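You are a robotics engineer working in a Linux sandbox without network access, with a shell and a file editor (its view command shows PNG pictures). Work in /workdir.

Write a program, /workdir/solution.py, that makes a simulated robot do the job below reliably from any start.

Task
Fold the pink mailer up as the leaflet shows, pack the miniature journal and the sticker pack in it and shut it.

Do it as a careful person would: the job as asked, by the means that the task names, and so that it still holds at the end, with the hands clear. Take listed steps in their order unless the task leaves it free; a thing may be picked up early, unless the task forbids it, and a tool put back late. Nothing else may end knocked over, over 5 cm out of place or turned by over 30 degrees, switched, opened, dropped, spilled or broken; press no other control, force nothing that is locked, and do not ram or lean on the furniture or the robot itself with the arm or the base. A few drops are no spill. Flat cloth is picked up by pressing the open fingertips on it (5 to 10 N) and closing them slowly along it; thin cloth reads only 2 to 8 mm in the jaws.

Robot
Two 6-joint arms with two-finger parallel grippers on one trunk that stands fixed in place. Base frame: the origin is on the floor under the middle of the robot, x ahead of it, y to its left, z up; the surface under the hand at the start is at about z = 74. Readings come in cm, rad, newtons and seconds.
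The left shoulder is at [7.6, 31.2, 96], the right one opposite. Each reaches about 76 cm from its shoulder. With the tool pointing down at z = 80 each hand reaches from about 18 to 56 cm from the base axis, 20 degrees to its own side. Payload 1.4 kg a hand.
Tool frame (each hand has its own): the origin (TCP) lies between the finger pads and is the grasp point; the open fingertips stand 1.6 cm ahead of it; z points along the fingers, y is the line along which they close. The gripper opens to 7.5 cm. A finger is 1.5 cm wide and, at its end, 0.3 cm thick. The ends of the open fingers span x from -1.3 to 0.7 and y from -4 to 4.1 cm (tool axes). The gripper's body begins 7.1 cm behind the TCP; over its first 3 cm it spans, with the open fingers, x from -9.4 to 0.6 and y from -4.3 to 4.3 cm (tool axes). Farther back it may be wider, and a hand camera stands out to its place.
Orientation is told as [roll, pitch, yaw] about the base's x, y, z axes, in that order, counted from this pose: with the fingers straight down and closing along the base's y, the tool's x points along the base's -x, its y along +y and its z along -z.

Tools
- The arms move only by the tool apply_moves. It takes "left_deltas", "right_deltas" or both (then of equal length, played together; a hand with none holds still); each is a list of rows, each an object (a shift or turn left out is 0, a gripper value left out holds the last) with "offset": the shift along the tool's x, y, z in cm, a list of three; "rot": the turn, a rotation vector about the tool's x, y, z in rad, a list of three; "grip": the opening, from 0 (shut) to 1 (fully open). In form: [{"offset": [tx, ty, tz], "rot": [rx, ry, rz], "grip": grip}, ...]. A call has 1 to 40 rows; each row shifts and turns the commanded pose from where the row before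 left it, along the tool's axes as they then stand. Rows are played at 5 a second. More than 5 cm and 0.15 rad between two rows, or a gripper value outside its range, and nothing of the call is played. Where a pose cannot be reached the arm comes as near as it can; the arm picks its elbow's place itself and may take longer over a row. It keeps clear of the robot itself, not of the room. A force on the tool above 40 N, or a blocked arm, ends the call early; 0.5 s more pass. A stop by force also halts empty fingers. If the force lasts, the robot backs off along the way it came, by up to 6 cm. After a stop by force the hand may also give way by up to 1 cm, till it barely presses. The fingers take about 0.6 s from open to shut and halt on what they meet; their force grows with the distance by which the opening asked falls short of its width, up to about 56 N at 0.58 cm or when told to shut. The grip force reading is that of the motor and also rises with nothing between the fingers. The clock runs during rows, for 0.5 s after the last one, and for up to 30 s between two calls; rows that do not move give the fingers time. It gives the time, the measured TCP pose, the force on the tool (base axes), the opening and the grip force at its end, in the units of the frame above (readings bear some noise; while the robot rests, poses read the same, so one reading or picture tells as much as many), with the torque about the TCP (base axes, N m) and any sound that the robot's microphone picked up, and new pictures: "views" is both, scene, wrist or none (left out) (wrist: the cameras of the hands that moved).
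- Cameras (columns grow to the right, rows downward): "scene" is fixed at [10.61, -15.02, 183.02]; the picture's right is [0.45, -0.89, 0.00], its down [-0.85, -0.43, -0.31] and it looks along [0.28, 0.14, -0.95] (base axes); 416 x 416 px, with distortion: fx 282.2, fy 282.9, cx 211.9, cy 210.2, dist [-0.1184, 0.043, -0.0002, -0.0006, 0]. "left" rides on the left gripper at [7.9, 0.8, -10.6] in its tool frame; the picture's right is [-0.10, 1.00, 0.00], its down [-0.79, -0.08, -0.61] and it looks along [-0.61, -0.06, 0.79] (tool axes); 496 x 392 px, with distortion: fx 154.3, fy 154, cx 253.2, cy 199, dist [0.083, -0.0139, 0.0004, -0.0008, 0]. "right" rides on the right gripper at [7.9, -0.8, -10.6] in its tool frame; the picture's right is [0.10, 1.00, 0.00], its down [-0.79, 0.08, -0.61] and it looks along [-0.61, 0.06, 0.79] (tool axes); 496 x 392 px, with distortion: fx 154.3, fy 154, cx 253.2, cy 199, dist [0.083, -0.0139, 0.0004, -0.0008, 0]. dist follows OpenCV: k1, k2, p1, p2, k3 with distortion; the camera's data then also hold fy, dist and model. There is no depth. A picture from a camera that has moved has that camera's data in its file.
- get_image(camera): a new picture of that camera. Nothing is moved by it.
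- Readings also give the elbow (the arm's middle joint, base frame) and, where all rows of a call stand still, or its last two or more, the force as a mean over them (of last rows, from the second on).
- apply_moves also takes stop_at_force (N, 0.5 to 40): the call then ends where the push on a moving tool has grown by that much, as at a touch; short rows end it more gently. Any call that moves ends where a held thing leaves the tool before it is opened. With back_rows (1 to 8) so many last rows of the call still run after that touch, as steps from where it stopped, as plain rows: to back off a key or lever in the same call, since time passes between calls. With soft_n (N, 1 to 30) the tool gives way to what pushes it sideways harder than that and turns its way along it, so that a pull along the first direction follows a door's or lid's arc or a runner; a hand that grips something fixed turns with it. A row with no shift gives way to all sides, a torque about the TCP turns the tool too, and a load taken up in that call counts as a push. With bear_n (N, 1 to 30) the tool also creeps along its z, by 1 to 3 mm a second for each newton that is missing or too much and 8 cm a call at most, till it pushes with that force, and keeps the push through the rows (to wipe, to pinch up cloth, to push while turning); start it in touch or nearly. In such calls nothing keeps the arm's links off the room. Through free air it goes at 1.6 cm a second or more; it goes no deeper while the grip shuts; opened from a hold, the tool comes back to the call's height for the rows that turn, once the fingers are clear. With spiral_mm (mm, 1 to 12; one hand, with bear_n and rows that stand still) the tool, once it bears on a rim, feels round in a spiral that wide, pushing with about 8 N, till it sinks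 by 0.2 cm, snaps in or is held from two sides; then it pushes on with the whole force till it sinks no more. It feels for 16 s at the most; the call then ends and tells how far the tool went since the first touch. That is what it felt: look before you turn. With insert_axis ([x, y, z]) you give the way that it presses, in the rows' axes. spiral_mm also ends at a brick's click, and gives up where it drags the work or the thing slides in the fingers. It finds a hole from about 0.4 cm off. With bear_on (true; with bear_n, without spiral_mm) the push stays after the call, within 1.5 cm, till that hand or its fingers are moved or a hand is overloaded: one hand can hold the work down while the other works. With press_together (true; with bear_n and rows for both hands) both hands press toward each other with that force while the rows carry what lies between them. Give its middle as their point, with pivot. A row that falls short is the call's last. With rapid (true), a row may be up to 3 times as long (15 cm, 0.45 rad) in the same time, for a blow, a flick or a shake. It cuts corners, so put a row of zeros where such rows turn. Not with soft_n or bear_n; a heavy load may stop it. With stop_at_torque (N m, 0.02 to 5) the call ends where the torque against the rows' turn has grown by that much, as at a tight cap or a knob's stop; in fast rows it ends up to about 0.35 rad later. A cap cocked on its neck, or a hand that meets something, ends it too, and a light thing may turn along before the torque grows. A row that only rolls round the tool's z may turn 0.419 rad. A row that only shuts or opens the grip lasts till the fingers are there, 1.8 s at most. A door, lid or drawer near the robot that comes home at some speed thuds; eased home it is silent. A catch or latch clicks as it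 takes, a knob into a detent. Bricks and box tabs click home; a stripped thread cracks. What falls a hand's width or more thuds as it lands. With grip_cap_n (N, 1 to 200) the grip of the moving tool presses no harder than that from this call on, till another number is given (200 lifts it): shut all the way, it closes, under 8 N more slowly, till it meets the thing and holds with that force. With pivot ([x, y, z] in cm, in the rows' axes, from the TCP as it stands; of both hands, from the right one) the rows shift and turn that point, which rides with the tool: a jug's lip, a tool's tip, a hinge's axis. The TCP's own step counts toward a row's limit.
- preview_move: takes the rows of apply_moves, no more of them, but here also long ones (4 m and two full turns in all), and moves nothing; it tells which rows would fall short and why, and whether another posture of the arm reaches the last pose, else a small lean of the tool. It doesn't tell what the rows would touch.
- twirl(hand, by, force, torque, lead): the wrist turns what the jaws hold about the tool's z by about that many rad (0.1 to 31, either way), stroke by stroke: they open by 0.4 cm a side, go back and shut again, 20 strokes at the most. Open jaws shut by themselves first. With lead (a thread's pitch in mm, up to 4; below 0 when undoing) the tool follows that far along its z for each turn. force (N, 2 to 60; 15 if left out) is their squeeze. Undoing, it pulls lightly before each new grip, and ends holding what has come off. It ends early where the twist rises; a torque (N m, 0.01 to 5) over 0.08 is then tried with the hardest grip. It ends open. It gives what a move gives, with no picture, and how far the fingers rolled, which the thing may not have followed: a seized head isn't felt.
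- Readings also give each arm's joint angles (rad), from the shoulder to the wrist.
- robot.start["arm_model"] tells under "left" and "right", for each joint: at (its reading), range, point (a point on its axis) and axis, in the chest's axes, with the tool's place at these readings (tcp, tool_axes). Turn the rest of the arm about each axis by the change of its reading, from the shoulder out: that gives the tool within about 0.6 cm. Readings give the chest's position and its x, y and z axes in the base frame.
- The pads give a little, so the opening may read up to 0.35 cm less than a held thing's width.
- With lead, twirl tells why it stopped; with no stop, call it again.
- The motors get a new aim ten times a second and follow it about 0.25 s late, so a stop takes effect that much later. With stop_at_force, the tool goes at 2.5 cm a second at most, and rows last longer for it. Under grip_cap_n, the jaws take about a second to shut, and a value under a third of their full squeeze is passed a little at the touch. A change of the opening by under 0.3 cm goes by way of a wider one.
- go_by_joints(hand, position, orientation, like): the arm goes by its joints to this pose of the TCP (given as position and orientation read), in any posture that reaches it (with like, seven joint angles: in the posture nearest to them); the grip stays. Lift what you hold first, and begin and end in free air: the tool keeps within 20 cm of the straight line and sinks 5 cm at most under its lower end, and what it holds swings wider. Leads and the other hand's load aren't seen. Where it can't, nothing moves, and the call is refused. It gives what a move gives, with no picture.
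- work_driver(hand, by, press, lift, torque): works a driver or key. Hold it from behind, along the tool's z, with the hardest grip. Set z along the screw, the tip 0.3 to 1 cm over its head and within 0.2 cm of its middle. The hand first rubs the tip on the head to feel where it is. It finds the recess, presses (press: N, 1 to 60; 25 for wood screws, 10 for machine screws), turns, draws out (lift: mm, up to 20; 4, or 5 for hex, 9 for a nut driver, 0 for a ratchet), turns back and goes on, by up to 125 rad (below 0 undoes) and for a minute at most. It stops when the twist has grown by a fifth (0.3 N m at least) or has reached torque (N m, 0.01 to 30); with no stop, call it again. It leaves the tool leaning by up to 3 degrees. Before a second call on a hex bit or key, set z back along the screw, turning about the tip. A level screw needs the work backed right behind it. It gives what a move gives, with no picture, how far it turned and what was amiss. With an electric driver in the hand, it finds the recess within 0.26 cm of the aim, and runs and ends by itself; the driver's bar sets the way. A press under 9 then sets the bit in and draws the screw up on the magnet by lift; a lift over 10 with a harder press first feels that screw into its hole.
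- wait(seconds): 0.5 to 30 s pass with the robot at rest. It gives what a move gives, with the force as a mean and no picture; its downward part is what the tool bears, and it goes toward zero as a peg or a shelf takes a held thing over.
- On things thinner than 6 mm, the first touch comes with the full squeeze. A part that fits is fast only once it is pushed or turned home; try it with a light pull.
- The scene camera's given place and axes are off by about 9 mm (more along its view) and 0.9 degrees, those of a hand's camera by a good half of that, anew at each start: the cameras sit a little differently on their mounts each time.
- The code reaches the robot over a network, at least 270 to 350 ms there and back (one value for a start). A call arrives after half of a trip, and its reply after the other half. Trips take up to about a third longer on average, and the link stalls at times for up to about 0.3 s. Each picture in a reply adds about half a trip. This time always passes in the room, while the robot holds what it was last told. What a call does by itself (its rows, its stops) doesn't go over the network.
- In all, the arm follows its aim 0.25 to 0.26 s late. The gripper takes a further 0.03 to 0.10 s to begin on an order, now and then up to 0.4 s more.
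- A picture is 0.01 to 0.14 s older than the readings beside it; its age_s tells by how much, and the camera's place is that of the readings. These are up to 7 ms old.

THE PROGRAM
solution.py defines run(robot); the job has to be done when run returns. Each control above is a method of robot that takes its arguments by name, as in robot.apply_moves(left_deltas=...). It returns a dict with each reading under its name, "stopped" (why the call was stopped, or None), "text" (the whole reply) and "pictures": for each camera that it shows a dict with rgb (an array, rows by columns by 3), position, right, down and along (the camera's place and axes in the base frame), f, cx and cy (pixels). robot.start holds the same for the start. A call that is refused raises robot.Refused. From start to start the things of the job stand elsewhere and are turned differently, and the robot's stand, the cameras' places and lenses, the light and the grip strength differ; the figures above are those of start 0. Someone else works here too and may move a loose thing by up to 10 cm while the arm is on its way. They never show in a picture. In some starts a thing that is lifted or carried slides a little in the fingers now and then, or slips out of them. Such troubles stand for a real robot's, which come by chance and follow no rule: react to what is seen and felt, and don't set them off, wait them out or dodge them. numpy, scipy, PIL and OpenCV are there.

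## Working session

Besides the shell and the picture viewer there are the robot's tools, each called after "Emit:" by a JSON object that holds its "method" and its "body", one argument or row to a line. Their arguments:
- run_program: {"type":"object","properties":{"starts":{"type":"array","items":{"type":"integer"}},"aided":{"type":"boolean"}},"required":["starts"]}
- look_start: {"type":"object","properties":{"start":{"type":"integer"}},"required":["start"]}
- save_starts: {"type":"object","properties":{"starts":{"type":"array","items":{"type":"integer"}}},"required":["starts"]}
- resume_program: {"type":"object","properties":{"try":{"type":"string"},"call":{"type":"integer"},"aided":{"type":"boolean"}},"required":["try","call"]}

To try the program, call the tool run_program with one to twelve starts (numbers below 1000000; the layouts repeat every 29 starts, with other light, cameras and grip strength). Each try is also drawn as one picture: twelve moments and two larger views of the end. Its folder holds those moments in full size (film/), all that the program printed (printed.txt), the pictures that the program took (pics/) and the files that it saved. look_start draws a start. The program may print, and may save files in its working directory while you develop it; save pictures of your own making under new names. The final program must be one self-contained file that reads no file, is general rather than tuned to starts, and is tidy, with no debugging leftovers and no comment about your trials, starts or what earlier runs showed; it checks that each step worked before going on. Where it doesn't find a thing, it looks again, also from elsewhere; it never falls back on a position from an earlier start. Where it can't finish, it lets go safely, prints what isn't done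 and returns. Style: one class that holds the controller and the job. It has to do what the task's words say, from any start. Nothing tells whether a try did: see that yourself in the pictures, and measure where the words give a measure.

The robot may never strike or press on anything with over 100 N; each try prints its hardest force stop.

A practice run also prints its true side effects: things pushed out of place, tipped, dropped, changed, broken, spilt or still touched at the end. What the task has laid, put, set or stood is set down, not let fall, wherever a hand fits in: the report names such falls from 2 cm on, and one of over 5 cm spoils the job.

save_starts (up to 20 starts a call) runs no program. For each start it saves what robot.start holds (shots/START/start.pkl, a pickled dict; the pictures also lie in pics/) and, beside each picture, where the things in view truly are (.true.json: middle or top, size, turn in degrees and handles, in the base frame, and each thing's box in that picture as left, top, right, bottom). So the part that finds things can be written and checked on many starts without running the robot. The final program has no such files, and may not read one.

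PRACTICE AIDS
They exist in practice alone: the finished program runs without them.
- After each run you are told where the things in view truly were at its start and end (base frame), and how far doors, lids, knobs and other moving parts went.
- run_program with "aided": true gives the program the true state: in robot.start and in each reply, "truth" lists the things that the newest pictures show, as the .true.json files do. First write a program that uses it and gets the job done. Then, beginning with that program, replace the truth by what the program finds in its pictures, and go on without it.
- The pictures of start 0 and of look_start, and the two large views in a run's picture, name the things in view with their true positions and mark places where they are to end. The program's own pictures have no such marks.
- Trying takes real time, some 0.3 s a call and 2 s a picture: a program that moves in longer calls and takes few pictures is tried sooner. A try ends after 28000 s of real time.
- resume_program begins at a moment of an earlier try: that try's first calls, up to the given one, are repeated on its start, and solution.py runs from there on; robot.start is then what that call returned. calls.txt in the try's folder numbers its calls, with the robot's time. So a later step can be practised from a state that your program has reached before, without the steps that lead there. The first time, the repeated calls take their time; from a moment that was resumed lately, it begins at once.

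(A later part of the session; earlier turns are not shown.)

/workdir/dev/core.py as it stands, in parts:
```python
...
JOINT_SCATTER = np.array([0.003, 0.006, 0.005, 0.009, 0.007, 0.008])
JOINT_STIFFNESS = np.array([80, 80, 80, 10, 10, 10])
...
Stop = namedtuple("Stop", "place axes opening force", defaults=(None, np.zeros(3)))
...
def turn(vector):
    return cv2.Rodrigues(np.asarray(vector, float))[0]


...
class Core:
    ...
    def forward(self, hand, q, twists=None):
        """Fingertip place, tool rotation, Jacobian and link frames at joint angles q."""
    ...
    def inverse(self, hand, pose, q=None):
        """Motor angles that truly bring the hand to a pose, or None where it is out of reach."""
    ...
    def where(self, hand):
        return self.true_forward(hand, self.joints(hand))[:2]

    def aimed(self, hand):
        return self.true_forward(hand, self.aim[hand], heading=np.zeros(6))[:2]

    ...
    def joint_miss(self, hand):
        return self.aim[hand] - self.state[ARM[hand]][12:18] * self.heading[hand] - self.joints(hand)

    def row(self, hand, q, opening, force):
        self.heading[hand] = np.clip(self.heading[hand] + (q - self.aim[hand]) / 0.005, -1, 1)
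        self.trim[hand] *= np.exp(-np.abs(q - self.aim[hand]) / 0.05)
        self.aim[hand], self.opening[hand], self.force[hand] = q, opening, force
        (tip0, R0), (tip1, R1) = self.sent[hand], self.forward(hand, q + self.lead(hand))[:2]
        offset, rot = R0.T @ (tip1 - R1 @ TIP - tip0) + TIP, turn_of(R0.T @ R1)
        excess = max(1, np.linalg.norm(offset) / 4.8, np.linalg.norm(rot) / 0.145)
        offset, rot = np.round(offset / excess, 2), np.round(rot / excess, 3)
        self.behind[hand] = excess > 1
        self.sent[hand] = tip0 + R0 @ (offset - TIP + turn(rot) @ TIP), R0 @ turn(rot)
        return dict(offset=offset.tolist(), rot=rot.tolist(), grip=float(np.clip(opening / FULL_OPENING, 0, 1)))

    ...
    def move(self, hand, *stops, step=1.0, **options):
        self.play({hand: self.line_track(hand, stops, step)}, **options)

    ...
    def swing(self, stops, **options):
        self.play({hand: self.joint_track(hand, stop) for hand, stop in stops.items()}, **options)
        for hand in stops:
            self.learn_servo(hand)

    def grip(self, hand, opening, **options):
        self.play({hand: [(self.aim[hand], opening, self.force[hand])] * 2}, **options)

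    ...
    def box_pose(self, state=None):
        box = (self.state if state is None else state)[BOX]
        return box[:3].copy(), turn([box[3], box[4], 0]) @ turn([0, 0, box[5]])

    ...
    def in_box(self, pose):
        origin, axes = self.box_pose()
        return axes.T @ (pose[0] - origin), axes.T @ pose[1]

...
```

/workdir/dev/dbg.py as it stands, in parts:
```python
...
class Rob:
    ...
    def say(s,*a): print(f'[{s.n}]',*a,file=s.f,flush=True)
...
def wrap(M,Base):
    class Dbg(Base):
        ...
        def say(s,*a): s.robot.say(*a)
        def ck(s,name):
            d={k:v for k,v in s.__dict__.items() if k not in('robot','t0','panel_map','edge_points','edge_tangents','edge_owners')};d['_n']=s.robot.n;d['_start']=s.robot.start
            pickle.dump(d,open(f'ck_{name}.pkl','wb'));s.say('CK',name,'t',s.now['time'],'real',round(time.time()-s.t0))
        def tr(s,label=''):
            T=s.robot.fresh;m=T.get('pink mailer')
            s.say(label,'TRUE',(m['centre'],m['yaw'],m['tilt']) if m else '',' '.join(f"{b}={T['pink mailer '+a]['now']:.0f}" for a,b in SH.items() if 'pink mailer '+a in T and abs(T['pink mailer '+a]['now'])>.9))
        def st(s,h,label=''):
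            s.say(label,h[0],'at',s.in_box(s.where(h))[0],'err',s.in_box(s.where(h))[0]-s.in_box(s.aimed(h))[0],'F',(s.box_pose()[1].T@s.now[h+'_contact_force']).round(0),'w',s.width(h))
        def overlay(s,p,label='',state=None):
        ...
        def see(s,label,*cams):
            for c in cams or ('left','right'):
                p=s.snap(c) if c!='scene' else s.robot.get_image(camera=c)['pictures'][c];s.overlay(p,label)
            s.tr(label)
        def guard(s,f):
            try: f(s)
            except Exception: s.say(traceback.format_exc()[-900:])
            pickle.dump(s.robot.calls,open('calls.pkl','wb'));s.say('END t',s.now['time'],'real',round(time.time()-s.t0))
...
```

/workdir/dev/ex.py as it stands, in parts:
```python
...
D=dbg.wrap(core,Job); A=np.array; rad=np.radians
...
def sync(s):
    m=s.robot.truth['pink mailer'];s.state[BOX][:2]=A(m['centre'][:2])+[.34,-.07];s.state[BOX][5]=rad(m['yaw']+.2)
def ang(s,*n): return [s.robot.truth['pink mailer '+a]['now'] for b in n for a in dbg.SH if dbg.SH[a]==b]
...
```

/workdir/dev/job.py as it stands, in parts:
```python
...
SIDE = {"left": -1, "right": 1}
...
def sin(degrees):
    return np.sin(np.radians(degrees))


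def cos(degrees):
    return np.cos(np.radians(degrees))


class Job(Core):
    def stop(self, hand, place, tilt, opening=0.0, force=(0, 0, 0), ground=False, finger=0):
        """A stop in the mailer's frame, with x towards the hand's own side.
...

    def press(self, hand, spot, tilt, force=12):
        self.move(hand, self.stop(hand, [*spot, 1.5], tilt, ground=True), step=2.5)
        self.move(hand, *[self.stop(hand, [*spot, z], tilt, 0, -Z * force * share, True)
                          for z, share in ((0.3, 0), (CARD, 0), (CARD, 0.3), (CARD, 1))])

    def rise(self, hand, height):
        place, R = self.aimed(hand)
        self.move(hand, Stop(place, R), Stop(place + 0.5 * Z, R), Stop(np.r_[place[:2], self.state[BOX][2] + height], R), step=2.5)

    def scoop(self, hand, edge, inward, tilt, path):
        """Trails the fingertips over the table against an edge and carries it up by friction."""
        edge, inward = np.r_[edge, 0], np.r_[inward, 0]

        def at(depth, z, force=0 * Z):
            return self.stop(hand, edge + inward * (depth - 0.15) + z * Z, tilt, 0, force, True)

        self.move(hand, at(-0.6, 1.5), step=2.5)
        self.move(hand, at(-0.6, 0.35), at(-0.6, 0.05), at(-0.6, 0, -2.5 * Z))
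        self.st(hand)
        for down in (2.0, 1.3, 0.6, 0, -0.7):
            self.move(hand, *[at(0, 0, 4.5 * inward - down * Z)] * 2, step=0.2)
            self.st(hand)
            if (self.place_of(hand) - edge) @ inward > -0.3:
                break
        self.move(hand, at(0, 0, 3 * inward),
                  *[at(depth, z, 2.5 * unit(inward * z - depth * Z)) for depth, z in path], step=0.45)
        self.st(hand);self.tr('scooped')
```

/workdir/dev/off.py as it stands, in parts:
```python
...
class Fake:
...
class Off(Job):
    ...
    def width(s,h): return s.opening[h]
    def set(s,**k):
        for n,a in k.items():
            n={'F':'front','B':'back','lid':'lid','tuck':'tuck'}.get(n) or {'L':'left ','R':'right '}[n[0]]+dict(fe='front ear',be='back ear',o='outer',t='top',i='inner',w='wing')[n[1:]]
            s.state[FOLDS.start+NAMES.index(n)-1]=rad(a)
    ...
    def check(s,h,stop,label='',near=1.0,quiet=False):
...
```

Emit:
{"method": "resume_program", "body": {
  "try": "031_start1",
  "call": 128,
  "aided": true
}}

```text
start 1: the program ran to its end; ended at 370 s after 41 calls; force stops 0; side effects: none; picture: runs/032_start1/film.png
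truly, at the start (base frame, cm): pink mailer middle [37.6, -0.7, 74.1], turned -84.0 degrees; miniature journal middle [31.5, 42.5, 74.9], turned 28.0 degrees; pink mailer inside top [38.0, -0.7, 74.3], turned -84.0 degrees; sticker pack middle [26.7, -28.2, 74.8], turned 44.0 degrees; pink mailer right front ear middle [30.2, -13.7, 74.1], turned to -0.0 degrees (shut 90.0, open 0.0); pink mailer left inner wall middle [35.6, 18.5, 74.1], turned to 0.0 degrees (shut 90.0, open 0.0); pink mailer left wall top middle [35.9, 15.3, 74.1], turned to 0.0 degrees (shut 90.0, open 0.0); pink mailer left outer wall middle [36.2, 12.0, 74.1], turned to -0.0 degrees (shut 90.0, open 0.0); pink mailer right outer wall middle [38.9, -13.4, 74.1], turned to -0.0 degrees (shut 90.0, open 0.0); pink mailer right wall top middle [39.2, -16.7, 74.1], turned to 0.0 degrees (shut 90.0, open 0.0); pink mailer right inner wall middle [39.6, -19.9, 74.1], turned to 0.0 degrees (shut 90.0, open 0.0); pink mailer left front ear middle [27.6, 10.4, 74.1], turned to -0.0 degrees (shut 90.0, open 0.0); pink mailer left back ear middle [45.0, 12.2, 74.1], turned to 0.0 degrees (shut 90.0, open 0.0); pink mailer front wall middle [28.8, -1.6, 74.1], turned to 0.0 degrees (shut 90.0, open 0.0); pink mailer right back ear middle [47.5, -11.8, 74.1], turned to 0.0 degrees (shut 90.0, open 0.0); pink mailer left lid wing middle [54.0, 11.9, 74.1], turned to 0.0 degrees (shut 90.0, open 0.0)
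truly, at the end (base frame, cm): pink mailer middle [40.7, 0.1, 74.5], turned -76.0 degrees; miniature journal middle [31.5, 42.5, 74.9], turned 28.0 degrees; pink mailer inside top [41.1, 0.2, 74.6], turned -76.0 degrees; sticker pack middle [26.7, -28.2, 74.8], turned 44.0 degrees; pink mailer right wall top middle [44.6, -15.5, 74.9], turned to 12.6 degrees (shut 90.0, open 0.0); pink mailer right inner wall middle [45.4, -18.5, 75.8], turned to 0.2 degrees (shut 90.0, open 0.0); pink mailer right outer wall middle [43.8, -12.3, 74.7], turned to 3.1 degrees (shut 90.0, open 0.0); pink mailer right front ear middle [35.4, -13.7, 76.0], turned to 3.7 degrees (shut 90.0, open 0.0); pink mailer left back ear middle [46.2, 13.9, 74.2], turned to 0.4 degrees (shut 90.0, open 0.0); pink mailer left inner wall middle [36.0, 18.8, 74.5], turned to -0.4 degrees (shut 90.0, open 0.0); pink mailer right back ear middle [52.1, -9.6, 74.4], turned to 3.8 degrees (shut 90.0, open 0.0); pink mailer left wall top middle [36.8, 15.7, 74.6], turned to -0.3 degrees (shut 90.0, open 0.0); pink mailer left lid wing middle [55.2, 14.8, 74.6], turned to 10.7 degrees (shut 90.0, open 0.0); pink mailer left outer wall middle [37.6, 12.5, 74.5], turned to 0.4 degrees (shut 90.0, open 0.0); pink mailer front wall middle [32.4, -2.0, 75.9], turned to 18.0 degrees (shut 90.0, open 0.0); pink mailer back wall middle [49.3, 2.2, 74.2], turned to 4.2 degrees (shut 90.0, open 0.0)
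truly, parts that move: pink mailer right front ear turns from 90 (shut) to 0 (open) degrees: -0 at the start, -0.9 to 17.2 on the way, 3.7 at the end; pink mailer left inner wall turns from 90 (shut) to 0 (open) degrees: 0 at the start, -0.9 to 0.3 on the way, -0.4 at the end; pink mailer left wall top turns from 90 (shut) to 0 (open) degrees: 0 at the start, -1.1 to 0.4 on the way, -0.3 at the end; pink mailer left outer wall turns from 90 (shut) to 0 (open) degrees: -0 at the start, -3.4 to 4.5 on the way, 0.4 at the end; pink mailer right outer wall turns from 90 (shut) to 0 (open) degrees: -0 at the start, -0.1 to 18.7 on the way, 3.1 at the end; pink mailer right wall top turns from 90 (shut) to 0 (open) degrees: 0 at the start, 0 to 22.3 on the way, 12.6 at the end; pink mailer right inner wall turns from 90 (shut) to 0 (open) degrees: 0 at the start, -1 to 5.7 on the way, 0.2 at the end; pink mailer left front ear turns from 90 (shut) to 0 (open) degrees: -0 at the start, -0 to 0.8 on the way, 0.3 at the end
```

```bash
cd /workdir; dev/L; dev/V 4 .4 0
```

```text
/workdir/runs/032_start1
[132]  r at [  3.25 -13.21   0.47] err [ 0.25 -0.32 -0.03] F [1. 0. 7.] w 0.0
[133] (4, [8.8, 6.2]) r at [  3.3  -11.66   0.51] err [ 0.3  -0.18  0.02] F [ 5. -9.  4.] w 0.0
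[134] (15, [17.6, 6.2]) r at [  3.33 -11.38   1.45] err [ 0.33 -0.27 -0.05] F [-0. -8. -6.] w 0.0
[135] (30, [25.2, 6.2]) r at [  3.61 -10.88   2.24] err [ 0.61 -0.49 -0.47] F [ 1. -6. -8.] w 0.0
[136] (50, [29.5, 6.2]) r at [  3.82 -10.37   3.19] err [ 0.82 -1.26 -0.75] F [ 0. -7. -7.] w 0.0
[137] (70, [43.8, 6.1]) r at [ 4.14 -9.23  3.94] err [ 1.14 -1.63 -0.86] F [  4. -12.  -0.] w 0.0
[138] (90, [51.5, 6.1]) r at [ 4.15 -8.52  4.4 ] err [ 1.15 -2.62 -0.7 ] F [  4. -13.   2.] w 0.0
[139] (110, [51.6, 6.1]) r at [ 4.18 -8.5   4.3 ] err [ 1.18 -4.31 -0.5 ] F [  4. -18.   6.] w 0.0
[140] (130, [35.1, 6.2]) r at [ 4.74 -8.66  3.13] err [ 1.74 -5.98 -0.8 ] F [  3. -17.   6.] w 0.0
[141] (145, [22.5, 6.1]) r at [ 5.22 -8.52  2.  ] err [ 2.22 -6.8  -1.03] F [  4. -17.   5.] w 0.0
[142] (157, [11.2, 5.9]) r at [ 5.54 -8.33  0.97] err [ 2.54 -7.23 -1.17] F [  5. -16.   6.] w 0.0
[144] fover TRUE ([39.9, 0.0, 74.1], -73.0, 0) F=11 B=6 Lw=1 Ro=5 Rt=13
[145]  TRUE ([39.9, 0.0, 74.1], -73.0, 0) F=25 B=6 Lw=1 Ro=5
[146] CK front t 327.5 real 30
[151] lid TRUE ([39.9, 0.0, 74.1], -73.0, 0) F=25 Lw=1 Rt=13
[152] 8 l at [-13.3   18.67   0.35] err [-1.5   0.77 -0.52] F [-7. -6.  4.] w 0.0
[152]  TRUE ([40.5, 0.0, 74.2], -75.0, 0) F=25 B=5 Lw=-3 Rt=13
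[153] 20 l at [-12.48  18.88   3.67] err [-1.24  1.43  0.32] F [-4.  7. -4.] w 0.0
[153]  TRUE ([40.7, 0.0, 75.1], -76.0, 6) F=23 B=8 Lw=4 Rfe=4 Rbe=5 Ro=5 Rt=13
[154] 35 l at [-10.59  17.12   6.39] err [-0.77  0.93  0.17] F [-3. 10. -4.] w 0.0
[154]  TRUE ([40.7, -0.1, 75.9], -76.0, 10) F=13 B=13 lid=2 Lw=13 Rfe=9 Rbe=9 Ro=10 Rt=13
[155] 50 l at [-8.72 14.47  8.31] err [-0.31  0.24 -0.36] F [-1.  8. -5.] w 0.0
[155]  TRUE ([40.8, -0.5, 77.3], -76.0, 19) B=8 lid=3 Lo=-3 Lt=-1 Lw=24 Rfe=17 Rbe=17 Ro=19 Rt=13
[156] 65 l at [-6.82 10.82 10.89] err [ 0.18 -0.88  0.35] F [ 2.  7. -4.] w 0.0
[156]  TRUE ([40.7, 0.0, 74.3], -76.0, 1) F=18 B=4 lid=-1 Lw=11 Rfe=4 Rbe=4 Rt=13
[157] 80 l at [-6.87  7.58 11.86] err [ 0.13 -1.19  0.18] F [ 2.  6. -4.] w 0.0
[157]  TRUE ([40.7, 0.0, 74.3], -76.0, 1) F=18 B=4 Lw=11 Rfe=4 Rbe=4 Rt=13
[158] 95 l at [-7.05  4.33 11.36] err [-0.05 -1.36 -0.26] F [ 1.  7. -3.] w 0.0
[158]  TRUE ([40.7, 0.0, 74.3], -76.0, 1) F=18 B=4 Rfe=4 Rbe=4 Rt=13
[159] 110 l at [-7.26  1.52  9.52] err [-0.26 -1.57 -0.54] F [ 1.  6. -3.] w 0.0
[159]  TRUE ([40.7, 0.0, 74.3], -76.0, 1) F=18 B=4 Rfe=4 Rbe=4 Rt=13
[160] 125 l at [-7.5  -0.35  7.33] err [-0.5  -1.62 -0.69] F [ 1.  6. -3.] w 0.0
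[160]  TRUE ([40.7, 0.0, 74.3], -76.0, 1) F=18 B=4 Rfe=4 Rbe=4 Rt=13
[161] 140 l at [-7.86 -1.58  4.52] err [-0.86 -1.85 -1.25] F [-1.  1.  3.] w 0.0
[161]  TRUE ([40.7, 0.0, 74.3], -76.0, 1) F=18 B=4 Rfe=4 Rbe=4 Rt=13
[162] 152 l at [-8.06 -1.69  2.75] err [-1.06 -1.72 -1.28] F [-4. -3.  2.] w 0.0
[162]  TRUE ([40.7, 0.0, 74.3], -76.0, 1) F=18 B=4 Rfe=4 Rbe=4 Rt=13
[163] 160 l at [-8.4  -1.99  1.71] err [-1.4  -1.59 -1.43] F [-0.  1.  3.] w 0.0
[163]  TRUE ([40.7, 0.0, 74.3], -76.0, 1) F=18 B=4 Rfe=4 Rbe=4 Rt=13
[165] bover TRUE ([40.7, 0.0, 74.3], -76.0, 1) F=18 B=4 Rfe=4 Rbe=4 Rt=13
[169] back TRUE ([40.7, 0.1, 74.5], -76.0, 3) F=18 B=4 Lw=11 Rfe=4 Rbe=4 Ro=3 Rt=13
[169] CK back t 368.6 real 99
[169] END t 368.6 real 99
```

View /workdir/view/a.png

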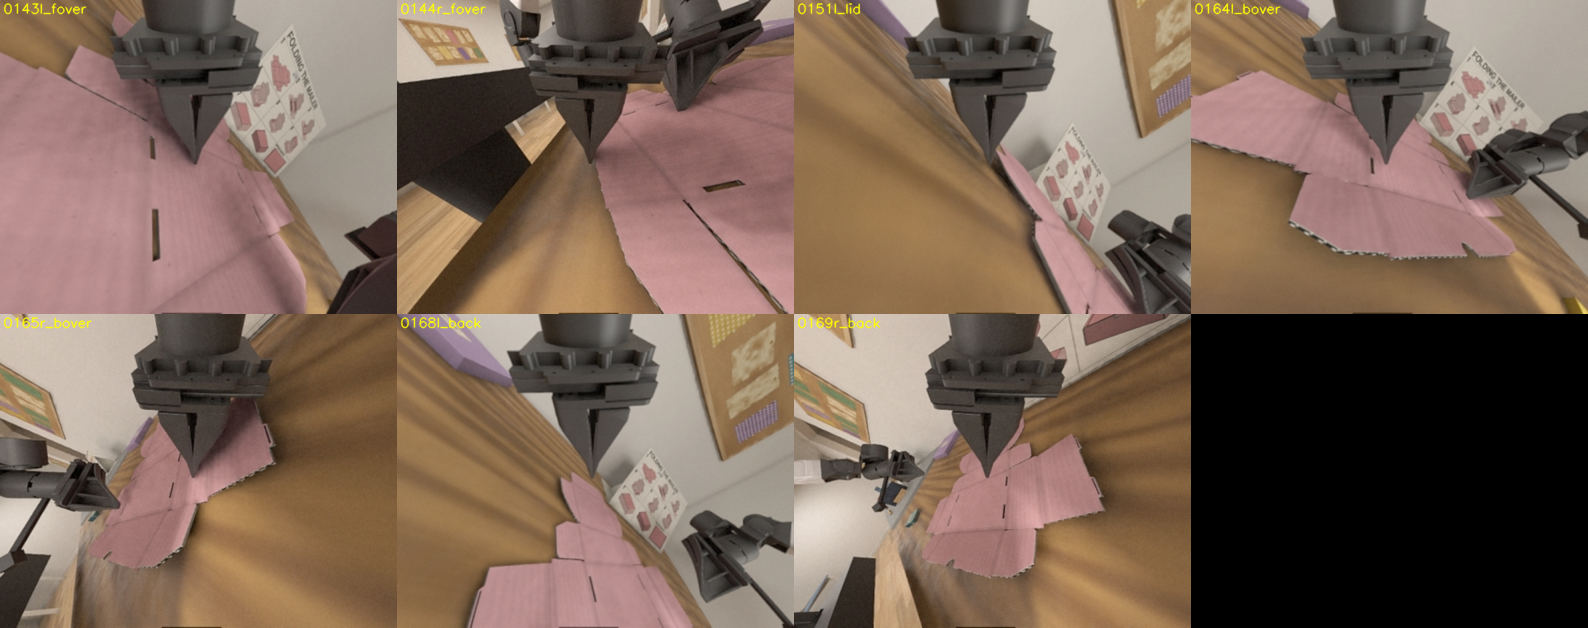

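```bash
cd /workdir; python3 - <<'E'
s=open('/workdir/dev/job.py').read()
s=s[:s.index("    def scoop(")]
s=s.replace("def press(self, hand, spot, tilt, force=12):","def press(self, hand, spot, tilt, force=12, shove=0, above=1.5):").replace("[*spot, 1.5]","[*spot, above]").replace("-Z * force * share, True","(Y * shove - Z * force) * share, True")
s+='''    def scoop_side(self, hand):
        """Trails a finger pad over the table against the side's edge and carries it up by friction."""
        def at(depth, z, force=0 * Z):
            return self.stop(hand, [22.15 - depth, 0, z], (4, 0, 0), 6, force, True, 1)

        self.move(hand, at(-0.7, 2), step=2.5)
        self.move(hand, at(-0.7, 0.35), at(-0.7, 0.05), at(-0.7, 0, -2 * Z))
        self.move(hand, *[at(0, 0, -4.5 * X - down * Z) for down in (1.5, 1.5, 0.5, 0)], step=0.2)
        self.move(hand, *[at(10 - 10 * cos(a), 10 * sin(a), turn(Y * np.radians(-a)) @ [-3, 0, min(a / 20, 1.5)])
                          for a in (6, 12, 20, 30, 40, 50)], step=0.5)
        held = self.now[hand + "_finger_force"] > 0.35
        self.move(hand, at(-1, 8.5), at(-3, 8), step=2)
        return held

    def crank_front(self):
        def at(x, z, opening):
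            return self.stop("left", [x, 1, z], (55, 0, 0), opening, finger=1)

        def turned(stop, degrees):
            crease = self.at([0, -5.9, 0.1], np.eye(3))
            R = turn(crease.axes[:, 0] * np.radians(degrees))
            return Stop(crease.place + R @ (stop.place - crease.place), R @ stop.axes, stop.opening)

        self.move("left", at(25, 5, 3), step=2)
        self.move("left", at(23.5, 0.55, 3), at(20.1, 0.55, 3), at(19.6, 2, 3), at(19.4, 3, 1.5), at(19.4, 3, 0))
        self.grip("left", 0);self.st('left');self.tr()
        self.rise("right", 3)
        self.press("right", [3, -7.3], (35, 0, 0), 20)
        self.move("left", *[turned(at(19.4, 3, 0), a) for a in (10, 20, 30, 38)]);self.st('left');self.tr()
        self.move("left", *[turned(at(19.4, 3, 0), a) for a in (30, 22, 16)]);self.st('left');self.tr()
        self.move("left", *[turned(stop, 16) for stop in (at(19.4, 3, 3), at(20, 1.2, 3), at(24.5, 1.2, 3))])
'''
open('/workdir/dev/job.py','w').write(s)
s=open('/workdir/dev/core.py').read()
s=s.replace('''    def row(self, hand''','''    def felt(self, hand):
        """The force that the fingertips exert, by how far the joints give."""
        weights = 1 / (JOINT_SCATTER * JOINT_STIFFNESS)
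        levers = self.forward(hand, self.aim[hand])[2][:3].T / 100 * weights[:, None]
        return self.force[hand] + np.linalg.lstsq(levers, (self.joint_miss(hand) + self.trim[hand]) / JOINT_SCATTER, rcond=None)[0]

    def row(self, hand''')
open('/workdir/dev/core.py','w').write(s)
s=open('/workdir/dev/dbg.py').read()
s=s.replace("""'F',(s.box_pose()[1].T@s.now[h+'_contact_force']).round(0),'w',s.width(h))""","""'felt',(s.box_pose()[1].T@s.felt(h)).round(1),'w',s.width(h),s.now[h+'_finger_force'])""")
open('/workdir/dev/dbg.py','w').write(s)
E
cat > /tmp/t.py <<'E'
import sys;sys.path.insert(0,'/workdir/dev')
from off import *
I=np.interp
for xc,yc in ((37,0),(44,4)):
  s=Off(xc,yc);print('=====',xc,yc)
  s.set(F=20,Lt=12,Lo=3);s.check('right',s.stop('right',[3,-4,.6],(35,15,90)),'hold')
  for a in (25,40,65,90,110,140,160):
    if a==140: s.check('right',s.stop('right',[14,-2,.6],(50,0,0)),'hold')
    s.set(B=a);r=I(a,[25,110,160],[13,13,8])
    s.check('left',s.stop('left',[I(a,[25,65],[8,6]),5.9+r*cos(a)+.8*sin(a),r*sin(a)-.8*cos(a)],(I(a,[25,50,115,160],[70,75,60,40]),I(a,[25,90,160],[0,0,0]),I(a,[25,65,90],[-18,-8,0]))),f'back {a}')
    if a>100: s.check('right',Stop(*s.aimed('right')))
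  s.set(B=84);s.check('left',s.stop('left',[5,1,.6],(35,15,90)),'hold')
  for a in (18,40,65,90,115,140,160):
    s.set(F=a);r=I(a,[18,90,160],[5.8,5,5.2]);b=a-I(a,[18,40,90,160],[14,14,3,3])
    s.check('right',s.stop('right',[4,-5.9-r*cos(b),r*sin(b)+.1],(25,14,90)),f'front {a}');s.check('left',Stop(*s.aimed('left')),near=.2)
E
python3 /tmp/t.py
```

```text
===== 37 0
hold r [ 3.  -4.   0.6] | floor:tip 0.1
back 25 l [-8.  18.   4.8] | lid:tip 0.1, left wing:fing -0.8, TABLE:body 0.3
back 40 l [-7.2 16.4  7.7] | lid:tip -0.1, left wing:fing -0.9
back 65 l [-6.  12.1 11.4] | lid:fing -0.2, left wing:fing -0.9
back 90 l [-6.   6.7 13. ] | lid:fing 0.2, left wing:fing 0.2
back 110 l [-6.   2.2 12.5] | lid:tip 0.2, left wing:fing 0.4
 r [ 3.  -4.   0.6] | floor:tip 0.1, tuck:motor -0.6
hold r [14.  -2.   0.6] | right outer:tip 0.3, TABLE:body 2.0
back 140 l [-6.  -1.2  7. ] | lid:tip 0.2
 r [14.  -2.   0.6] | right outer:tip 0.3, TABLE:body 2.0
back 160 l [-6.  -1.3  3.5] | lid:tip 0.3
 r [14.  -2.   0.6] | right outer:tip 0.3, TABLE:body 2.0
hold l [-5.   1.   0.6] | floor:tip 0.1
front 18 r [  4.  -11.7   0.5] | front:tip 0.0, OTHER:body 2.1
 l [-5.   1.   0.6] | floor:tip 0.1, OTHER:body 2.4
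front 40 r [  4.  -10.9   2.5] | front:tip 0.3, OTHER:body 2.9
 l [-5.   1.   0.6] | floor:tip 0.1, OTHER:body 2.3
front 65 r [ 4.  -8.8  4.5] | front:tip 0.3, OTHER:body 2.6
 l [-5.   1.   0.6] | floor:tip 0.1, OTHER:fing 2.5
front 90 r [ 4.  -6.2  5.1] | front:tip 0.1, OTHER:body 2.5
 l [-5.   1.   0.6] | floor:tip 0.1, OTHER:fing 2.3
front 115 r [ 4.  -4.   4.8] | front:tip 0.1, OTHER:body 2.1
 l [-5.   1.   0.6] | floor:tip 0.1, OTHER:fing 1.8
front 140 r [ 4.  -2.1  3.6] | front:tip 0.0, OTHER:fing 1.1
 l [-5.   1.   0.6] | floor:tip 0.1, front:fing -0.1, OTHER:fing 0.9
front 160 r [ 4.  -1.1  2.1] | front:tip 0.1, OTHER:fing 0.2
 l [-5.   1.   0.6] | floor:tip 0.1, OTHER:fing 0.1
===== 44 4
hold r [ 3.  -4.   0.6] | floor:tip 0.1
back 25 l NO IK
back 40 l NO IK
back 65 l NO IK
back 90 l [-6.   6.7 13. ] | lid:fing 0.2, left wing:fing 0.2
back 110 l [-6.   2.2 12.5] | lid:tip 0.2, left wing:fing 0.4
 r [ 3.  -4.   0.6] | floor:tip 0.1, tuck:motor -0.8
hold r [14.  -2.   0.6] | right outer:tip 0.3, TABLE:body 2.0
back 140 l [-6.  -1.2  7. ] | lid:tip 0.2
 r [14.  -2.   0.6] | right outer:tip 0.3, TABLE:body 2.0
back 160 l [-6.  -1.3  3.5] | lid:tip 0.3
 r [14.  -2.   0.6] | right outer:tip 0.3, TABLE:body 2.0
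hold l [-5.   1.   0.6] | floor:tip 0.1
front 18 r [  4.  -11.7   0.5] | front:tip 0.0, OTHER:body 2.1
 l [-5.   1.   0.6] | floor:tip 0.1, OTHER:body 2.4
front 40 r [  4.  -10.9   2.5] | front:tip 0.3, OTHER:body 2.9
 l [-5.   1.   0.6] | floor:tip 0.1, OTHER:body 2.3
front 65 r [ 4.  -8.8  4.5] | front:tip 0.3, OTHER:body 2.6
 l [-5.   1.   0.6] | floor:tip 0.1, OTHER:fing 2.5
front 90 r [ 4.  -6.2  5.1] | front:tip 0.1, OTHER:body 2.5
 l [-5.   1.   0.6] | floor:tip 0.1, OTHER:fing 2.3
front 115 r [ 4.  -4.   4.8] | front:tip 0.1, OTHER:body 2.1
 l [-5.   1.   0.6] | floor:tip 0.1, OTHER:fing 1.8
front 140 r [ 4.  -2.1  3.6] | front:tip 0.0, OTHER:fing 1.1
 l [-5.   1.   0.6] | floor:tip 0.1, front:fing -0.1, OTHER:fing 0.9
front 160 r [ 4.  -1.1  2.1] | front:tip 0.1, OTHER:fing 0.2
 l [-5.   1.   0.6] | floor:tip 0.1, OTHER:fing 0.1
```

```bash
cd /workdir; cat >> dev/job.py <<'E'

    def reaching(self, hand, place, tilt, *more, **options):
        """As stop, with the fingers pointing as much farther ahead as the arm needs."""
        for extra in range(0, 40, 4):
            stop = self.stop(hand, place, np.add(tilt, [0, extra, 0]), *more, **options)
            q = self.inverse(hand, stop, [0.5 * SIDE[hand], 0.6, 1.6, 0.6, 1.57, 0])
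            if q is not None and q[2] > 0.45 and abs(q[4] - np.pi / 2) < 1.38:
                break
        return stop

    def behind_lid(self, angle, moment=0.0):
        radius, inward = np.interp(angle, [15, 60, 110, 160], [11.5, 13, 13, 7]), np.interp(angle, [15, 50, 115, 160], [60, 68, 60, 40])
        R = turn(X * np.radians(angle))
        place = [np.interp(angle, [20, 65], [10.8, 7]), 5.9, 0] + R @ [0, radius, -0.7]
        return self.reaching("left", place, (inward, 0, 0), 0, R @ Z * 100 * moment / radius)
E
cat > solution.py <<'E'
import sys; sys.path.insert(0,'/workdir/dev')
from ex import *
I=np.interp
def exp(s):
    s.swing({'right':s.stop('right',[5,0,5],(35,0,0)),'left':s.stop('left',[20,0,5],(4,0,0),6)})
    s.press('right',[2,0],(35,0,0),20);s.say(s.scoop_side('left'));s.tr();s.ck('scooped');s.crank_front();s.tr();s.ck('cranked')
    h='left';s.move(h,s.reaching(h,[24,10,3],(55,0,0)),s.reaching(h,[17,17.4,2.2],(58,0,0)),step=2.5);s.see('lid','left');s.move(h,s.behind_lid(18),s.behind_lid(24));s.st(h);s.tr()
    s.rise('right',3);s.tr();s.press('right',[3,-4],(38,15,90),25,above=3);s.tr();sync(s);s.ck('under')
    for a in (35,50,65,80,95,106): s.move(h,s.behind_lid(a,.25));s.st(h,a);s.tr()
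    s.move(h,*[s.behind_lid(a) for a in (90,75,60,50)]);s.rise('right',3);s.tr();sync(s);s.press('right',[14,-2],(50,0,0),25,above=3);s.ck('half')
    for a in (65,80,95,110,125,140,152,160): s.move(h,s.behind_lid(a,I(a,[55,106],[0,.25])));s.st(h,a);s.tr()
    s.see('bover','left','right');s.move(h,*[s.behind_lid(a) for a in (150,135,120,105,90,75,65)],s.reaching(h,[18,12,12],(55,0,0)));s.rise('right',9);sync(s);s.see('back','left','right');s.ck('back')
def run(robot): D(robot,'/workdir/runs/013_start1/ck_cal.pkl').guard(exp)
E
```

```text
(no output)
```

Emit:
{"method": "resume_program", "body": {
  "try": "013_start1",
  "call": 85,
  "aided": true
}}

```text
start 1: the program ran to its end; ended at 231 s after 10 calls; force stops 1, the hardest at 40 N; side effects: mailer is still touched; picture: runs/033_start1/film.png
truly, at the start (base frame, cm): pink mailer middle [37.6, -0.7, 74.1], turned -84.0 degrees; miniature journal middle [31.5, 42.5, 74.9], turned 28.0 degrees; pink mailer inside top [38.0, -0.7, 74.3], turned -84.0 degrees; sticker pack middle [26.7, -28.2, 74.8], turned 44.0 degrees; pink mailer right front ear middle [30.2, -13.7, 74.1], turned to -0.0 degrees (shut 90.0, open 0.0); pink mailer left inner wall middle [35.6, 18.5, 74.1], turned to 0.0 degrees (shut 90.0, open 0.0); pink mailer left wall top middle [35.9, 15.3, 74.1], turned to 0.0 degrees (shut 90.0, open 0.0); pink mailer left outer wall middle [36.2, 12.0, 74.1], turned to -0.0 degrees (shut 90.0, open 0.0); pink mailer right outer wall middle [38.9, -13.4, 74.1], turned to -0.0 degrees (shut 90.0, open 0.0); pink mailer right wall top middle [39.2, -16.7, 74.1], turned to 0.0 degrees (shut 90.0, open 0.0); pink mailer right inner wall middle [39.6, -19.9, 74.1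], turned to 0.0 degrees (shut 90.0, open 0.0); pink mailer left front ear middle [27.6, 10.4, 74.1], turned to -0.0 degrees (shut 90.0, open 0.0); pink mailer left back ear middle [45.0, 12.2, 74.1], turned to 0.0 degrees (shut 90.0, open 0.0); pink mailer front wall middle [28.8, -1.6, 74.1], turned to 0.0 degrees (shut 90.0, open 0.0); pink mailer right back ear middle [47.5, -11.8, 74.1], turned to 0.0 degrees (shut 90.0, open 0.0); pink mailer left lid wing middle [54.0, 11.9, 74.1], turned to 0.0 degrees (shut 90.0, open 0.0)
truly, at the end (base frame, cm): pink mailer middle [37.8, -1.1, 74.1], turned -84.0 degrees; miniature journal middle [31.5, 42.5, 74.9], turned 28.0 degrees; pink mailer inside top [38.2, -1.0, 74.3], turned -84.0 degrees; sticker pack middle [26.7, -28.2, 74.8], turned 44.0 degrees; pink mailer left inner wall middle [35.9, 18.1, 74.3], turned to 0.1 degrees (shut 90.0, open 0.0); pink mailer left wall top middle [36.2, 14.9, 74.2], turned to 0.3 degrees (shut 90.0, open 0.0); pink mailer back wall middle [46.6, -0.2, 74.2], turned to 0.1 degrees (shut 90.0, open 0.0); pink mailer front wall middle [29.0, -1.9, 74.2], turned to 0.3 degrees (shut 90.0, open 0.0); pink mailer left outer wall middle [36.5, 11.7, 74.2], turned to 0.5 degrees (shut 90.0, open 0.0); pink mailer right outer wall middle [39.0, -13.8, 74.2], turned to 0.4 degrees (shut 90.0, open 0.0); pink mailer right back ear middle [47.6, -12.3, 74.2], turned to 0.3 degrees (shut 90.0, open 0.0); pink mailer left back ear middle [45.3, 11.8, 74.2], turned to 0.3 degrees (shut 90.0, open 0.0); pink mailer right front ear middle [30.3, -14.0, 74.2], turned to 0.3 degrees (shut 90.0, open 0.0); pink mailer right wall top middle [39.3, -17.1, 74.2], turned to -0.0 degrees (shut 90.0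, open 0.0); pink mailer left front ear middle [27.9, 10.1, 74.2], turned to 0.3 degrees (shut 90.0, open 0.0); pink mailer right inner wall middle [39.7, -20.3, 74.2], turned to -0.0 degrees (shut 90.0, open 0.0)
truly, parts that move: pink mailer right front ear turns from 90 (shut) to 0 (open) degrees: -0 at the start, -0 to 0.3 on the way, 0.3 at the end; pink mailer left inner wall turns from 90 (shut) to 0 (open) degrees: 0 at the start, 0 to 0.2 on the way, 0.1 at the end; pink mailer left wall top turns from 90 (shut) to 0 (open) degrees: 0 at the start, 0 to 0.3 on the way, 0.3 at the end; pink mailer left outer wall turns from 90 (shut) to 0 (open) degrees: -0 at the start, -0 to 0.9 on the way, 0.5 at the end; pink mailer right outer wall turns from 90 (shut) to 0 (open) degrees: -0 at the start, -0 to 0.4 on the way, 0.4 at the end; pink mailer right wall top turns from 90 (shut) to 0 (open) degrees: 0 at the start, 0 to 0 on the way, -0 at the end; pink mailer right inner wall turns from 90 (shut) to 0 (open) degrees: 0 at the start, 0 to 0 on the way, -0 at the end; pink mailer left front ear turns from 90 (shut) to 0 (open) degrees: -0 at the start, -0 to 0.3 on the way, 0.3 at the end
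```

```bash
cd /workdir; dev/L; dev/V 5 .3 0
```

```text
/workdir/runs/033_start1
[93] False
[93]  TRUE ([37.6, -0.7, 74.1], -84.0, 0) 
[93] CK scooped t 223.9 real 41
[95] TEXT stops so far: 1, the hardest at 40 N
[95] TEXT stopped in row 13 (right hand): the force on the tool passed its limit at 40 N (the readings are from after the stop); the commanded pose is now the measured one
[95] ~~^^
  File "/workdir/dev/job.py", line 67, in crank_front
    self.move("left", at(23.5, 0.55, 3), at(20.1, 0.55, 3), at(19.6, 2, 3), at(19.4, 3, 1.5), at(19.4, 3, 0))
    ~~~~~~~~~^^^^^^^^^^^^^^^^^^^^^^^^^^^^^^^^^^^^^^^^^^^^^^^^^^^^^^^^^^^^^^^^^^^^^^^^^^^^^^^^^^^^^^^^^^^^^^^^
  File "/workdir/dev/core.py", line 321, in move
    self.play({hand: self.line_track(hand, stops, step)}, **options)
    ~~~~~~~~~^^^^^^^^^^^^^^^^^^^^^^^^^^^^^^^^^^^^^^^^^^^^^^^^^^^^^^^
  File "/workdir/dev/core.py", line 238, in play
    self.after_move(tracks)
    ~~~~~~~~~~~~~~~^^^^^^^^
  File "/workdir/dev/core.py", line 246, in after_move
    raise Trouble(f"a move ended early ({self.now['stopped'] or short[0]})")
core.Trouble: a move ended early (stopped in row 13 (right hand): the force on the tool passed its limit at 40 N (the readings are from after the stop); the commanded pose is now the measured one)
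[95] END t 230.6 real 56
```

View /workdir/view/a.png

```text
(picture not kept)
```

```bash
cd /workdir; cat > dev/C <<'E'
#!/usr/bin/env python3
"C run ck hand [from to]: replies in the box frame"
import sys,pickle;sys.path.insert(0,'/workdir/dev')
from off import *
r,ck,h=sys.argv[1:4];d=pickle.load(open(f'/workdir/runs/{r}/ck_{ck}.pkl','rb'));f=Fake();f.start=d['_start'];s=Job(f);s.__dict__.update(d)
C=pickle.load(open(f'/workdir/runs/{r}/calls.pkl','rb'));a,b=map(int,sys.argv[4:6]) if len(sys.argv)>4 else (0,999)
for i,(n,k,o) in list(enumerate(C))[a:b]:
    if h+'_position' in o:
        s.now=o;p,R=s.in_box(s.where(h));print(i,n,[x[0]+str(len(k[x])) for x in k if 'deltas' in x],p,R[2],(s.box_pose()[1].T@o[h+'_contact_force']).round(),o[h+'_width'],o[h+'_finger_force'])
E
chmod +x dev/C; dev/C 033_start1 scooped left;  dev/C 033_start1 scooped right 2 4
```

```text
0 apply_moves ['r17', 'l17'] [-19.66   0.34   5.1 ] [-0.01 -0.08 -1.  ] [-3. -3.  2.] 5.95 0.2
1 apply_moves ['r2'] [-19.66   0.34   5.1 ] [-0.01 -0.08 -1.  ] [-2. -2.  1.] 5.95 0.1
2 apply_moves ['r6'] [-19.65   0.36   5.1 ] [-0.01 -0.08 -1.  ] [-2. -3.  2.] 5.95 0.0
3 apply_moves ['l2'] [-19.79  -0.55   2.38] [ 0.02 -0.07 -1.  ] [-1.  1.  3.] 5.95 0.1
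4 apply_moves ['l4'] [-19.73  -0.35   0.39] [ 0.01 -0.07 -1.  ] [-3. -1.  6.] 5.95 0.1
5 apply_moves ['l7'] [-18.89  -0.27   0.48] [ 0.01 -0.08 -1.  ] [-9. -4.  3.] 6.01 2.5
6 apply_moves ['l21'] [-13.93   0.31   8.18] [-0.01 -0.13 -0.99] [-1.  0. -3.] 5.95 0.0
7 apply_moves ['l5'] [-21.92  -0.34   8.49] [ 0.01 -0.09 -1.  ] [ 3.  6. -2.] 5.95 0.2
8 apply_moves ['l12'] [-24.39   0.88   5.84] [ 0.01 -0.81 -0.59] [ 3. -5.  2.] 2.96 0.1
9 apply_moves ['l13'] [-20.65   0.81   2.39] [ 0.   -0.78 -0.63] [ 3. -2.  2.] 0.0 39.9
2 apply_moves ['r6'] [ 2.07 -0.16  0.12] [ 0.    0.56 -0.83] [ 2. -2. 23.] 0.0 43.9
3 apply_moves ['l2'] [ 2.07 -0.16  0.12] [ 0.    0.56 -0.83] [ 3.  0. 24.] 0.0 43.5
```

```bash
cd /workdir; cat > solution.py <<'E'
import sys; sys.path.insert(0,'/workdir/dev')
from ex import *
def exp(s):
    h='left'
    def rd():
        p,R=s.in_box(s.where(h));p=p+R[:,1]*s.width(h)/2;return f"{-p[0]-22.15:.2f} {p[2]:.2f} ff {s.now['left_finger_force']} |"
    for lean_,f,y in ((4,3,0),(4,2,0),(0,3,0),(-4,3,0),(8,3,0),(4,4.5,0),(4,3,0),(0,4.5,0),(4,6,0),(0,6,0)):
        def at(d,z,F=0*Z): return s.stop(h,[22.15-d,y,z],(lean_,0,0),6,F,True,1)
        s.move(h,at(-.7,1),at(-.7,.35),at(-.7,.05),at(-.7,0,-1.5*Z));o=rd()
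        s.move(h,*[at(0,0,-f*X-d*Z) for d in (1,.5,0)],step=.25);o+=rd()
        s.move(h,at(0,.4,-f*X),step=.1);o+=rd()
        s.move(h,at(.2,2,-min(f,3)*X),step=.5);o+=rd();s.say(lean_,f,o,ang(s,'Lo'))
        s.move(h,at(-1,2));sync(s)
def run(robot): D(robot,'/workdir/runs/013_start1/ck_cal.pkl').guard(lambda s:(s.swing({'right':s.stop('right',[5,0,5],(35,0,0)),'left':s.stop('left',[20,0,5],(4,0,0),6)}),s.press('right',[2,0],(35,0,0),20),s.ck('hold'),exp(s)))
E
```

```text
(no output)
```

Emit:
{"method": "resume_program", "body": {
  "try": "013_start1",
  "call": 85,
  "aided": true
}}

```text
start 1: the program ran to its end; ended at 298 s after 53 calls; force stops 0; side effects: mailer is still touched; picture: runs/034_start1/film.png
truly, at the start (base frame, cm): pink mailer middle [37.6, -0.7, 74.1], turned -84.0 degrees; miniature journal middle [31.5, 42.5, 74.9], turned 28.0 degrees; pink mailer inside top [38.0, -0.7, 74.3], turned -84.0 degrees; sticker pack middle [26.7, -28.2, 74.8], turned 44.0 degrees; pink mailer right front ear middle [30.2, -13.7, 74.1], turned to -0.0 degrees (shut 90.0, open 0.0); pink mailer left inner wall middle [35.6, 18.5, 74.1], turned to 0.0 degrees (shut 90.0, open 0.0); pink mailer left wall top middle [35.9, 15.3, 74.1], turned to 0.0 degrees (shut 90.0, open 0.0); pink mailer left outer wall middle [36.2, 12.0, 74.1], turned to -0.0 degrees (shut 90.0, open 0.0); pink mailer right outer wall middle [38.9, -13.4, 74.1], turned to -0.0 degrees (shut 90.0, open 0.0); pink mailer right wall top middle [39.2, -16.7, 74.1], turned to 0.0 degrees (shut 90.0, open 0.0); pink mailer right inner wall middle [39.6, -19.9, 74.1], turned to 0.0 degrees (shut 90.0, open 0.0); pink mailer left front ear middle [27.6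, 10.4, 74.1], turned to -0.0 degrees (shut 90.0, open 0.0); pink mailer left back ear middle [45.0, 12.2, 74.1], turned to 0.0 degrees (shut 90.0, open 0.0); pink mailer front wall middle [28.8, -1.6, 74.1], turned to 0.0 degrees (shut 90.0, open 0.0); pink mailer right back ear middle [47.5, -11.8, 74.1], turned to 0.0 degrees (shut 90.0, open 0.0); pink mailer left lid wing middle [54.0, 11.9, 74.1], turned to 0.0 degrees (shut 90.0, open 0.0)
truly, at the end (base frame, cm): pink mailer middle [37.6, -0.7, 74.1], turned -84.0 degrees; miniature journal middle [31.5, 42.5, 74.9], turned 28.0 degrees; pink mailer inside top [38.0, -0.7, 74.3], turned -84.0 degrees; sticker pack middle [26.7, -28.2, 74.8], turned 44.0 degrees; pink mailer left inner wall middle [35.6, 18.5, 74.3], turned to 0.6 degrees (shut 90.0, open 0.0); pink mailer left wall top middle [35.9, 15.3, 74.2], turned to 0.7 degrees (shut 90.0, open 0.0); pink mailer left outer wall middle [36.3, 12.0, 74.2], turned to 0.5 degrees (shut 90.0, open 0.0); pink mailer back wall middle [46.4, 0.2, 74.1], turned to 0.0 degrees (shut 90.0, open 0.0); pink mailer front wall middle [28.8, -1.6, 74.2], turned to 0.0 degrees (shut 90.0, open 0.0); pink mailer right outer wall middle [38.9, -13.4, 74.1], turned to 0.0 degrees (shut 90.0, open 0.0); pink mailer left back ear middle [45.0, 12.2, 74.2], turned to 0.0 degrees (shut 90.0, open 0.0); pink mailer left front ear middle [27.7, 10.4, 74.2], turned to 0.0 degrees (shut 90.0, open 0.0); pink mailer right back ear middle [47.5, -11.8, 74.2], turned to 0.0 degrees (shut 90.0, open 0.0); pink mailer right front ear middle [30.2, -13.7, 74.2], turned to 0.0 degrees (shut 90.0, open 0.0); pink mailer right wall top middle [39.3, -16.7, 74.2], turned to -0.0 degrees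 (shut 90.0, open 0.0); pink mailer right inner wall middle [39.6, -19.9, 74.2], turned to -0.0 degrees (shut 90.0, open 0.0)
truly, parts that move: pink mailer right front ear turns from 90 (shut) to 0 (open) degrees: -0 at the start, -0 to -0 on the way, 0 at the end; pink mailer left inner wall turns from 90 (shut) to 0 (open) degrees: 0 at the start, 0 to 3.4 on the way, 0.6 at the end; pink mailer left wall top turns from 90 (shut) to 0 (open) degrees: 0 at the start, -0.3 to 3.9 on the way, 0.7 at the end; pink mailer left outer wall turns from 90 (shut) to 0 (open) degrees: -0 at the start, -0 to 6.3 on the way, 0.5 at the end; pink mailer right outer wall turns from 90 (shut) to 0 (open) degrees: -0 at the start, -0 to -0 on the way, 0 at the end; pink mailer right wall top turns from 90 (shut) to 0 (open) degrees: 0 at the start, 0 to 0 on the way, -0 at the end; pink mailer right inner wall turns from 90 (shut) to 0 (open) degrees: 0 at the start, 0 to 0 on the way, -0 at the end; pink mailer left front ear turns from 90 (shut) to 0 (open) degrees: -0 at the start, -0 to -0 on the way, 0 at the end
```

```bash
cd /workdir; dev/L
```

```text
/workdir/runs/034_start1
[88] CK hold t 211.7 real 10
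[92] 4 3 0.67 0.27 ff 0.4 |-0.08 0.26 ff 1.8 |-0.07 0.59 ff 1.8 |-0.18 2.20 ff 1.6 | [5.6]
[97] 4 2 0.71 0.23 ff 0.1 |-0.04 0.29 ff 0.9 |-0.04 0.46 ff 0.6 |-0.20 2.15 ff 1.0 | [6.3]
[102] 0 3 0.89 0.53 ff 0.1 |-0.19 0.54 ff 0.0 |-0.91 0.75 ff 0.1 |-1.35 2.20 ff 0.1 | [0.0]
[107] -4 3 0.65 0.85 ff 0.1 |0.34 1.02 ff 0.0 |-0.72 0.91 ff 0.1 |-1.41 2.12 ff 0.1 | [0.0]
[112] 8 3 0.85 0.27 ff 0.0 |-0.02 0.28 ff 1.9 |-0.03 0.53 ff 2.5 |-0.17 2.15 ff 1.5 | [5.4]
[117] 4 4.5 0.74 0.26 ff 0.1 |-0.10 0.25 ff 1.3 |-0.11 0.56 ff 1.9 |-0.23 2.13 ff 1.3 | [6.3]
[122] 4 3 0.95 0.27 ff 0.0 |-0.05 0.23 ff 1.3 |-0.07 0.70 ff 1.1 |-0.23 2.14 ff 0.9 | [6.0]
[127] 0 4.5 0.90 0.53 ff 0.1 |-0.20 0.57 ff 0.2 |-1.63 0.76 ff 0.2 |-1.78 2.23 ff 0.1 | [0.0]
[132] 4 6 0.79 0.27 ff 0.0 |-0.09 0.26 ff 3.7 |-0.11 0.50 ff 2.8 |-0.18 2.12 ff 1.6 | [5.4]
[137] 0 6 0.95 0.53 ff 0.0 |-0.18 0.52 ff 1.7 |-0.19 0.57 ff 2.9 |-1.81 2.18 ff 0.1 | [0.5]
[138] END t 298.0 real 198
```

```bash
cd /workdir; python3 - <<'E'
s=open('/workdir/dev/job.py').read()
a=s.index("        self.move(hand, at(-0.7, 2), step=2.5)");b=s.index("        held = ")
s=s[:a]+'''        self.move(hand, at(-0.7, 2), step=2.5)
        self.move(hand, at(-0.7, 0.35), at(-0.7, 0.05), at(-0.7, 0, -1.5 * Z))
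        self.move(hand, *[at(0, 0, -3.5 * X - down * Z) for down in (1, 0.5, 0)], step=0.25)
        self.move(hand, at(0, 0.4, -3.5 * X), step=0.1)
        self.move(hand, *[at(10 - 10 * cos(a), 10 * sin(a), turn(Y * np.radians(-a)) @ [-3.3, 0, min(a / 20, 1.5)])
                          for a in (6, 12, 20, 30, 40, 50)], step=0.5)
'''+s[b:]
s=s.replace("(4, 0, 0), 6,","(6, 0, 0), 6,")
open('/workdir/dev/job.py','w').write(s)
s=open('/workdir/runs/033_start1/solution.py').read()
s=s.replace("    s.swing({'right':s.stop('right',[5,0,5],(35,0,0)),'left':s.stop('left',[20,0,5],(4,0,0),6)})\n","").replace("s.press('right',[2,0],(35,0,0),20);s.say(s.scoop_side('left'))","s.say(s.scoop_side('left') or s.say('again') or s.scoop_side('left'))").replace("013_start1/ck_cal","034_start1/ck_hold")
open('/workdir/solution.py','w').write(s)
E
```

```text
(no output)
```

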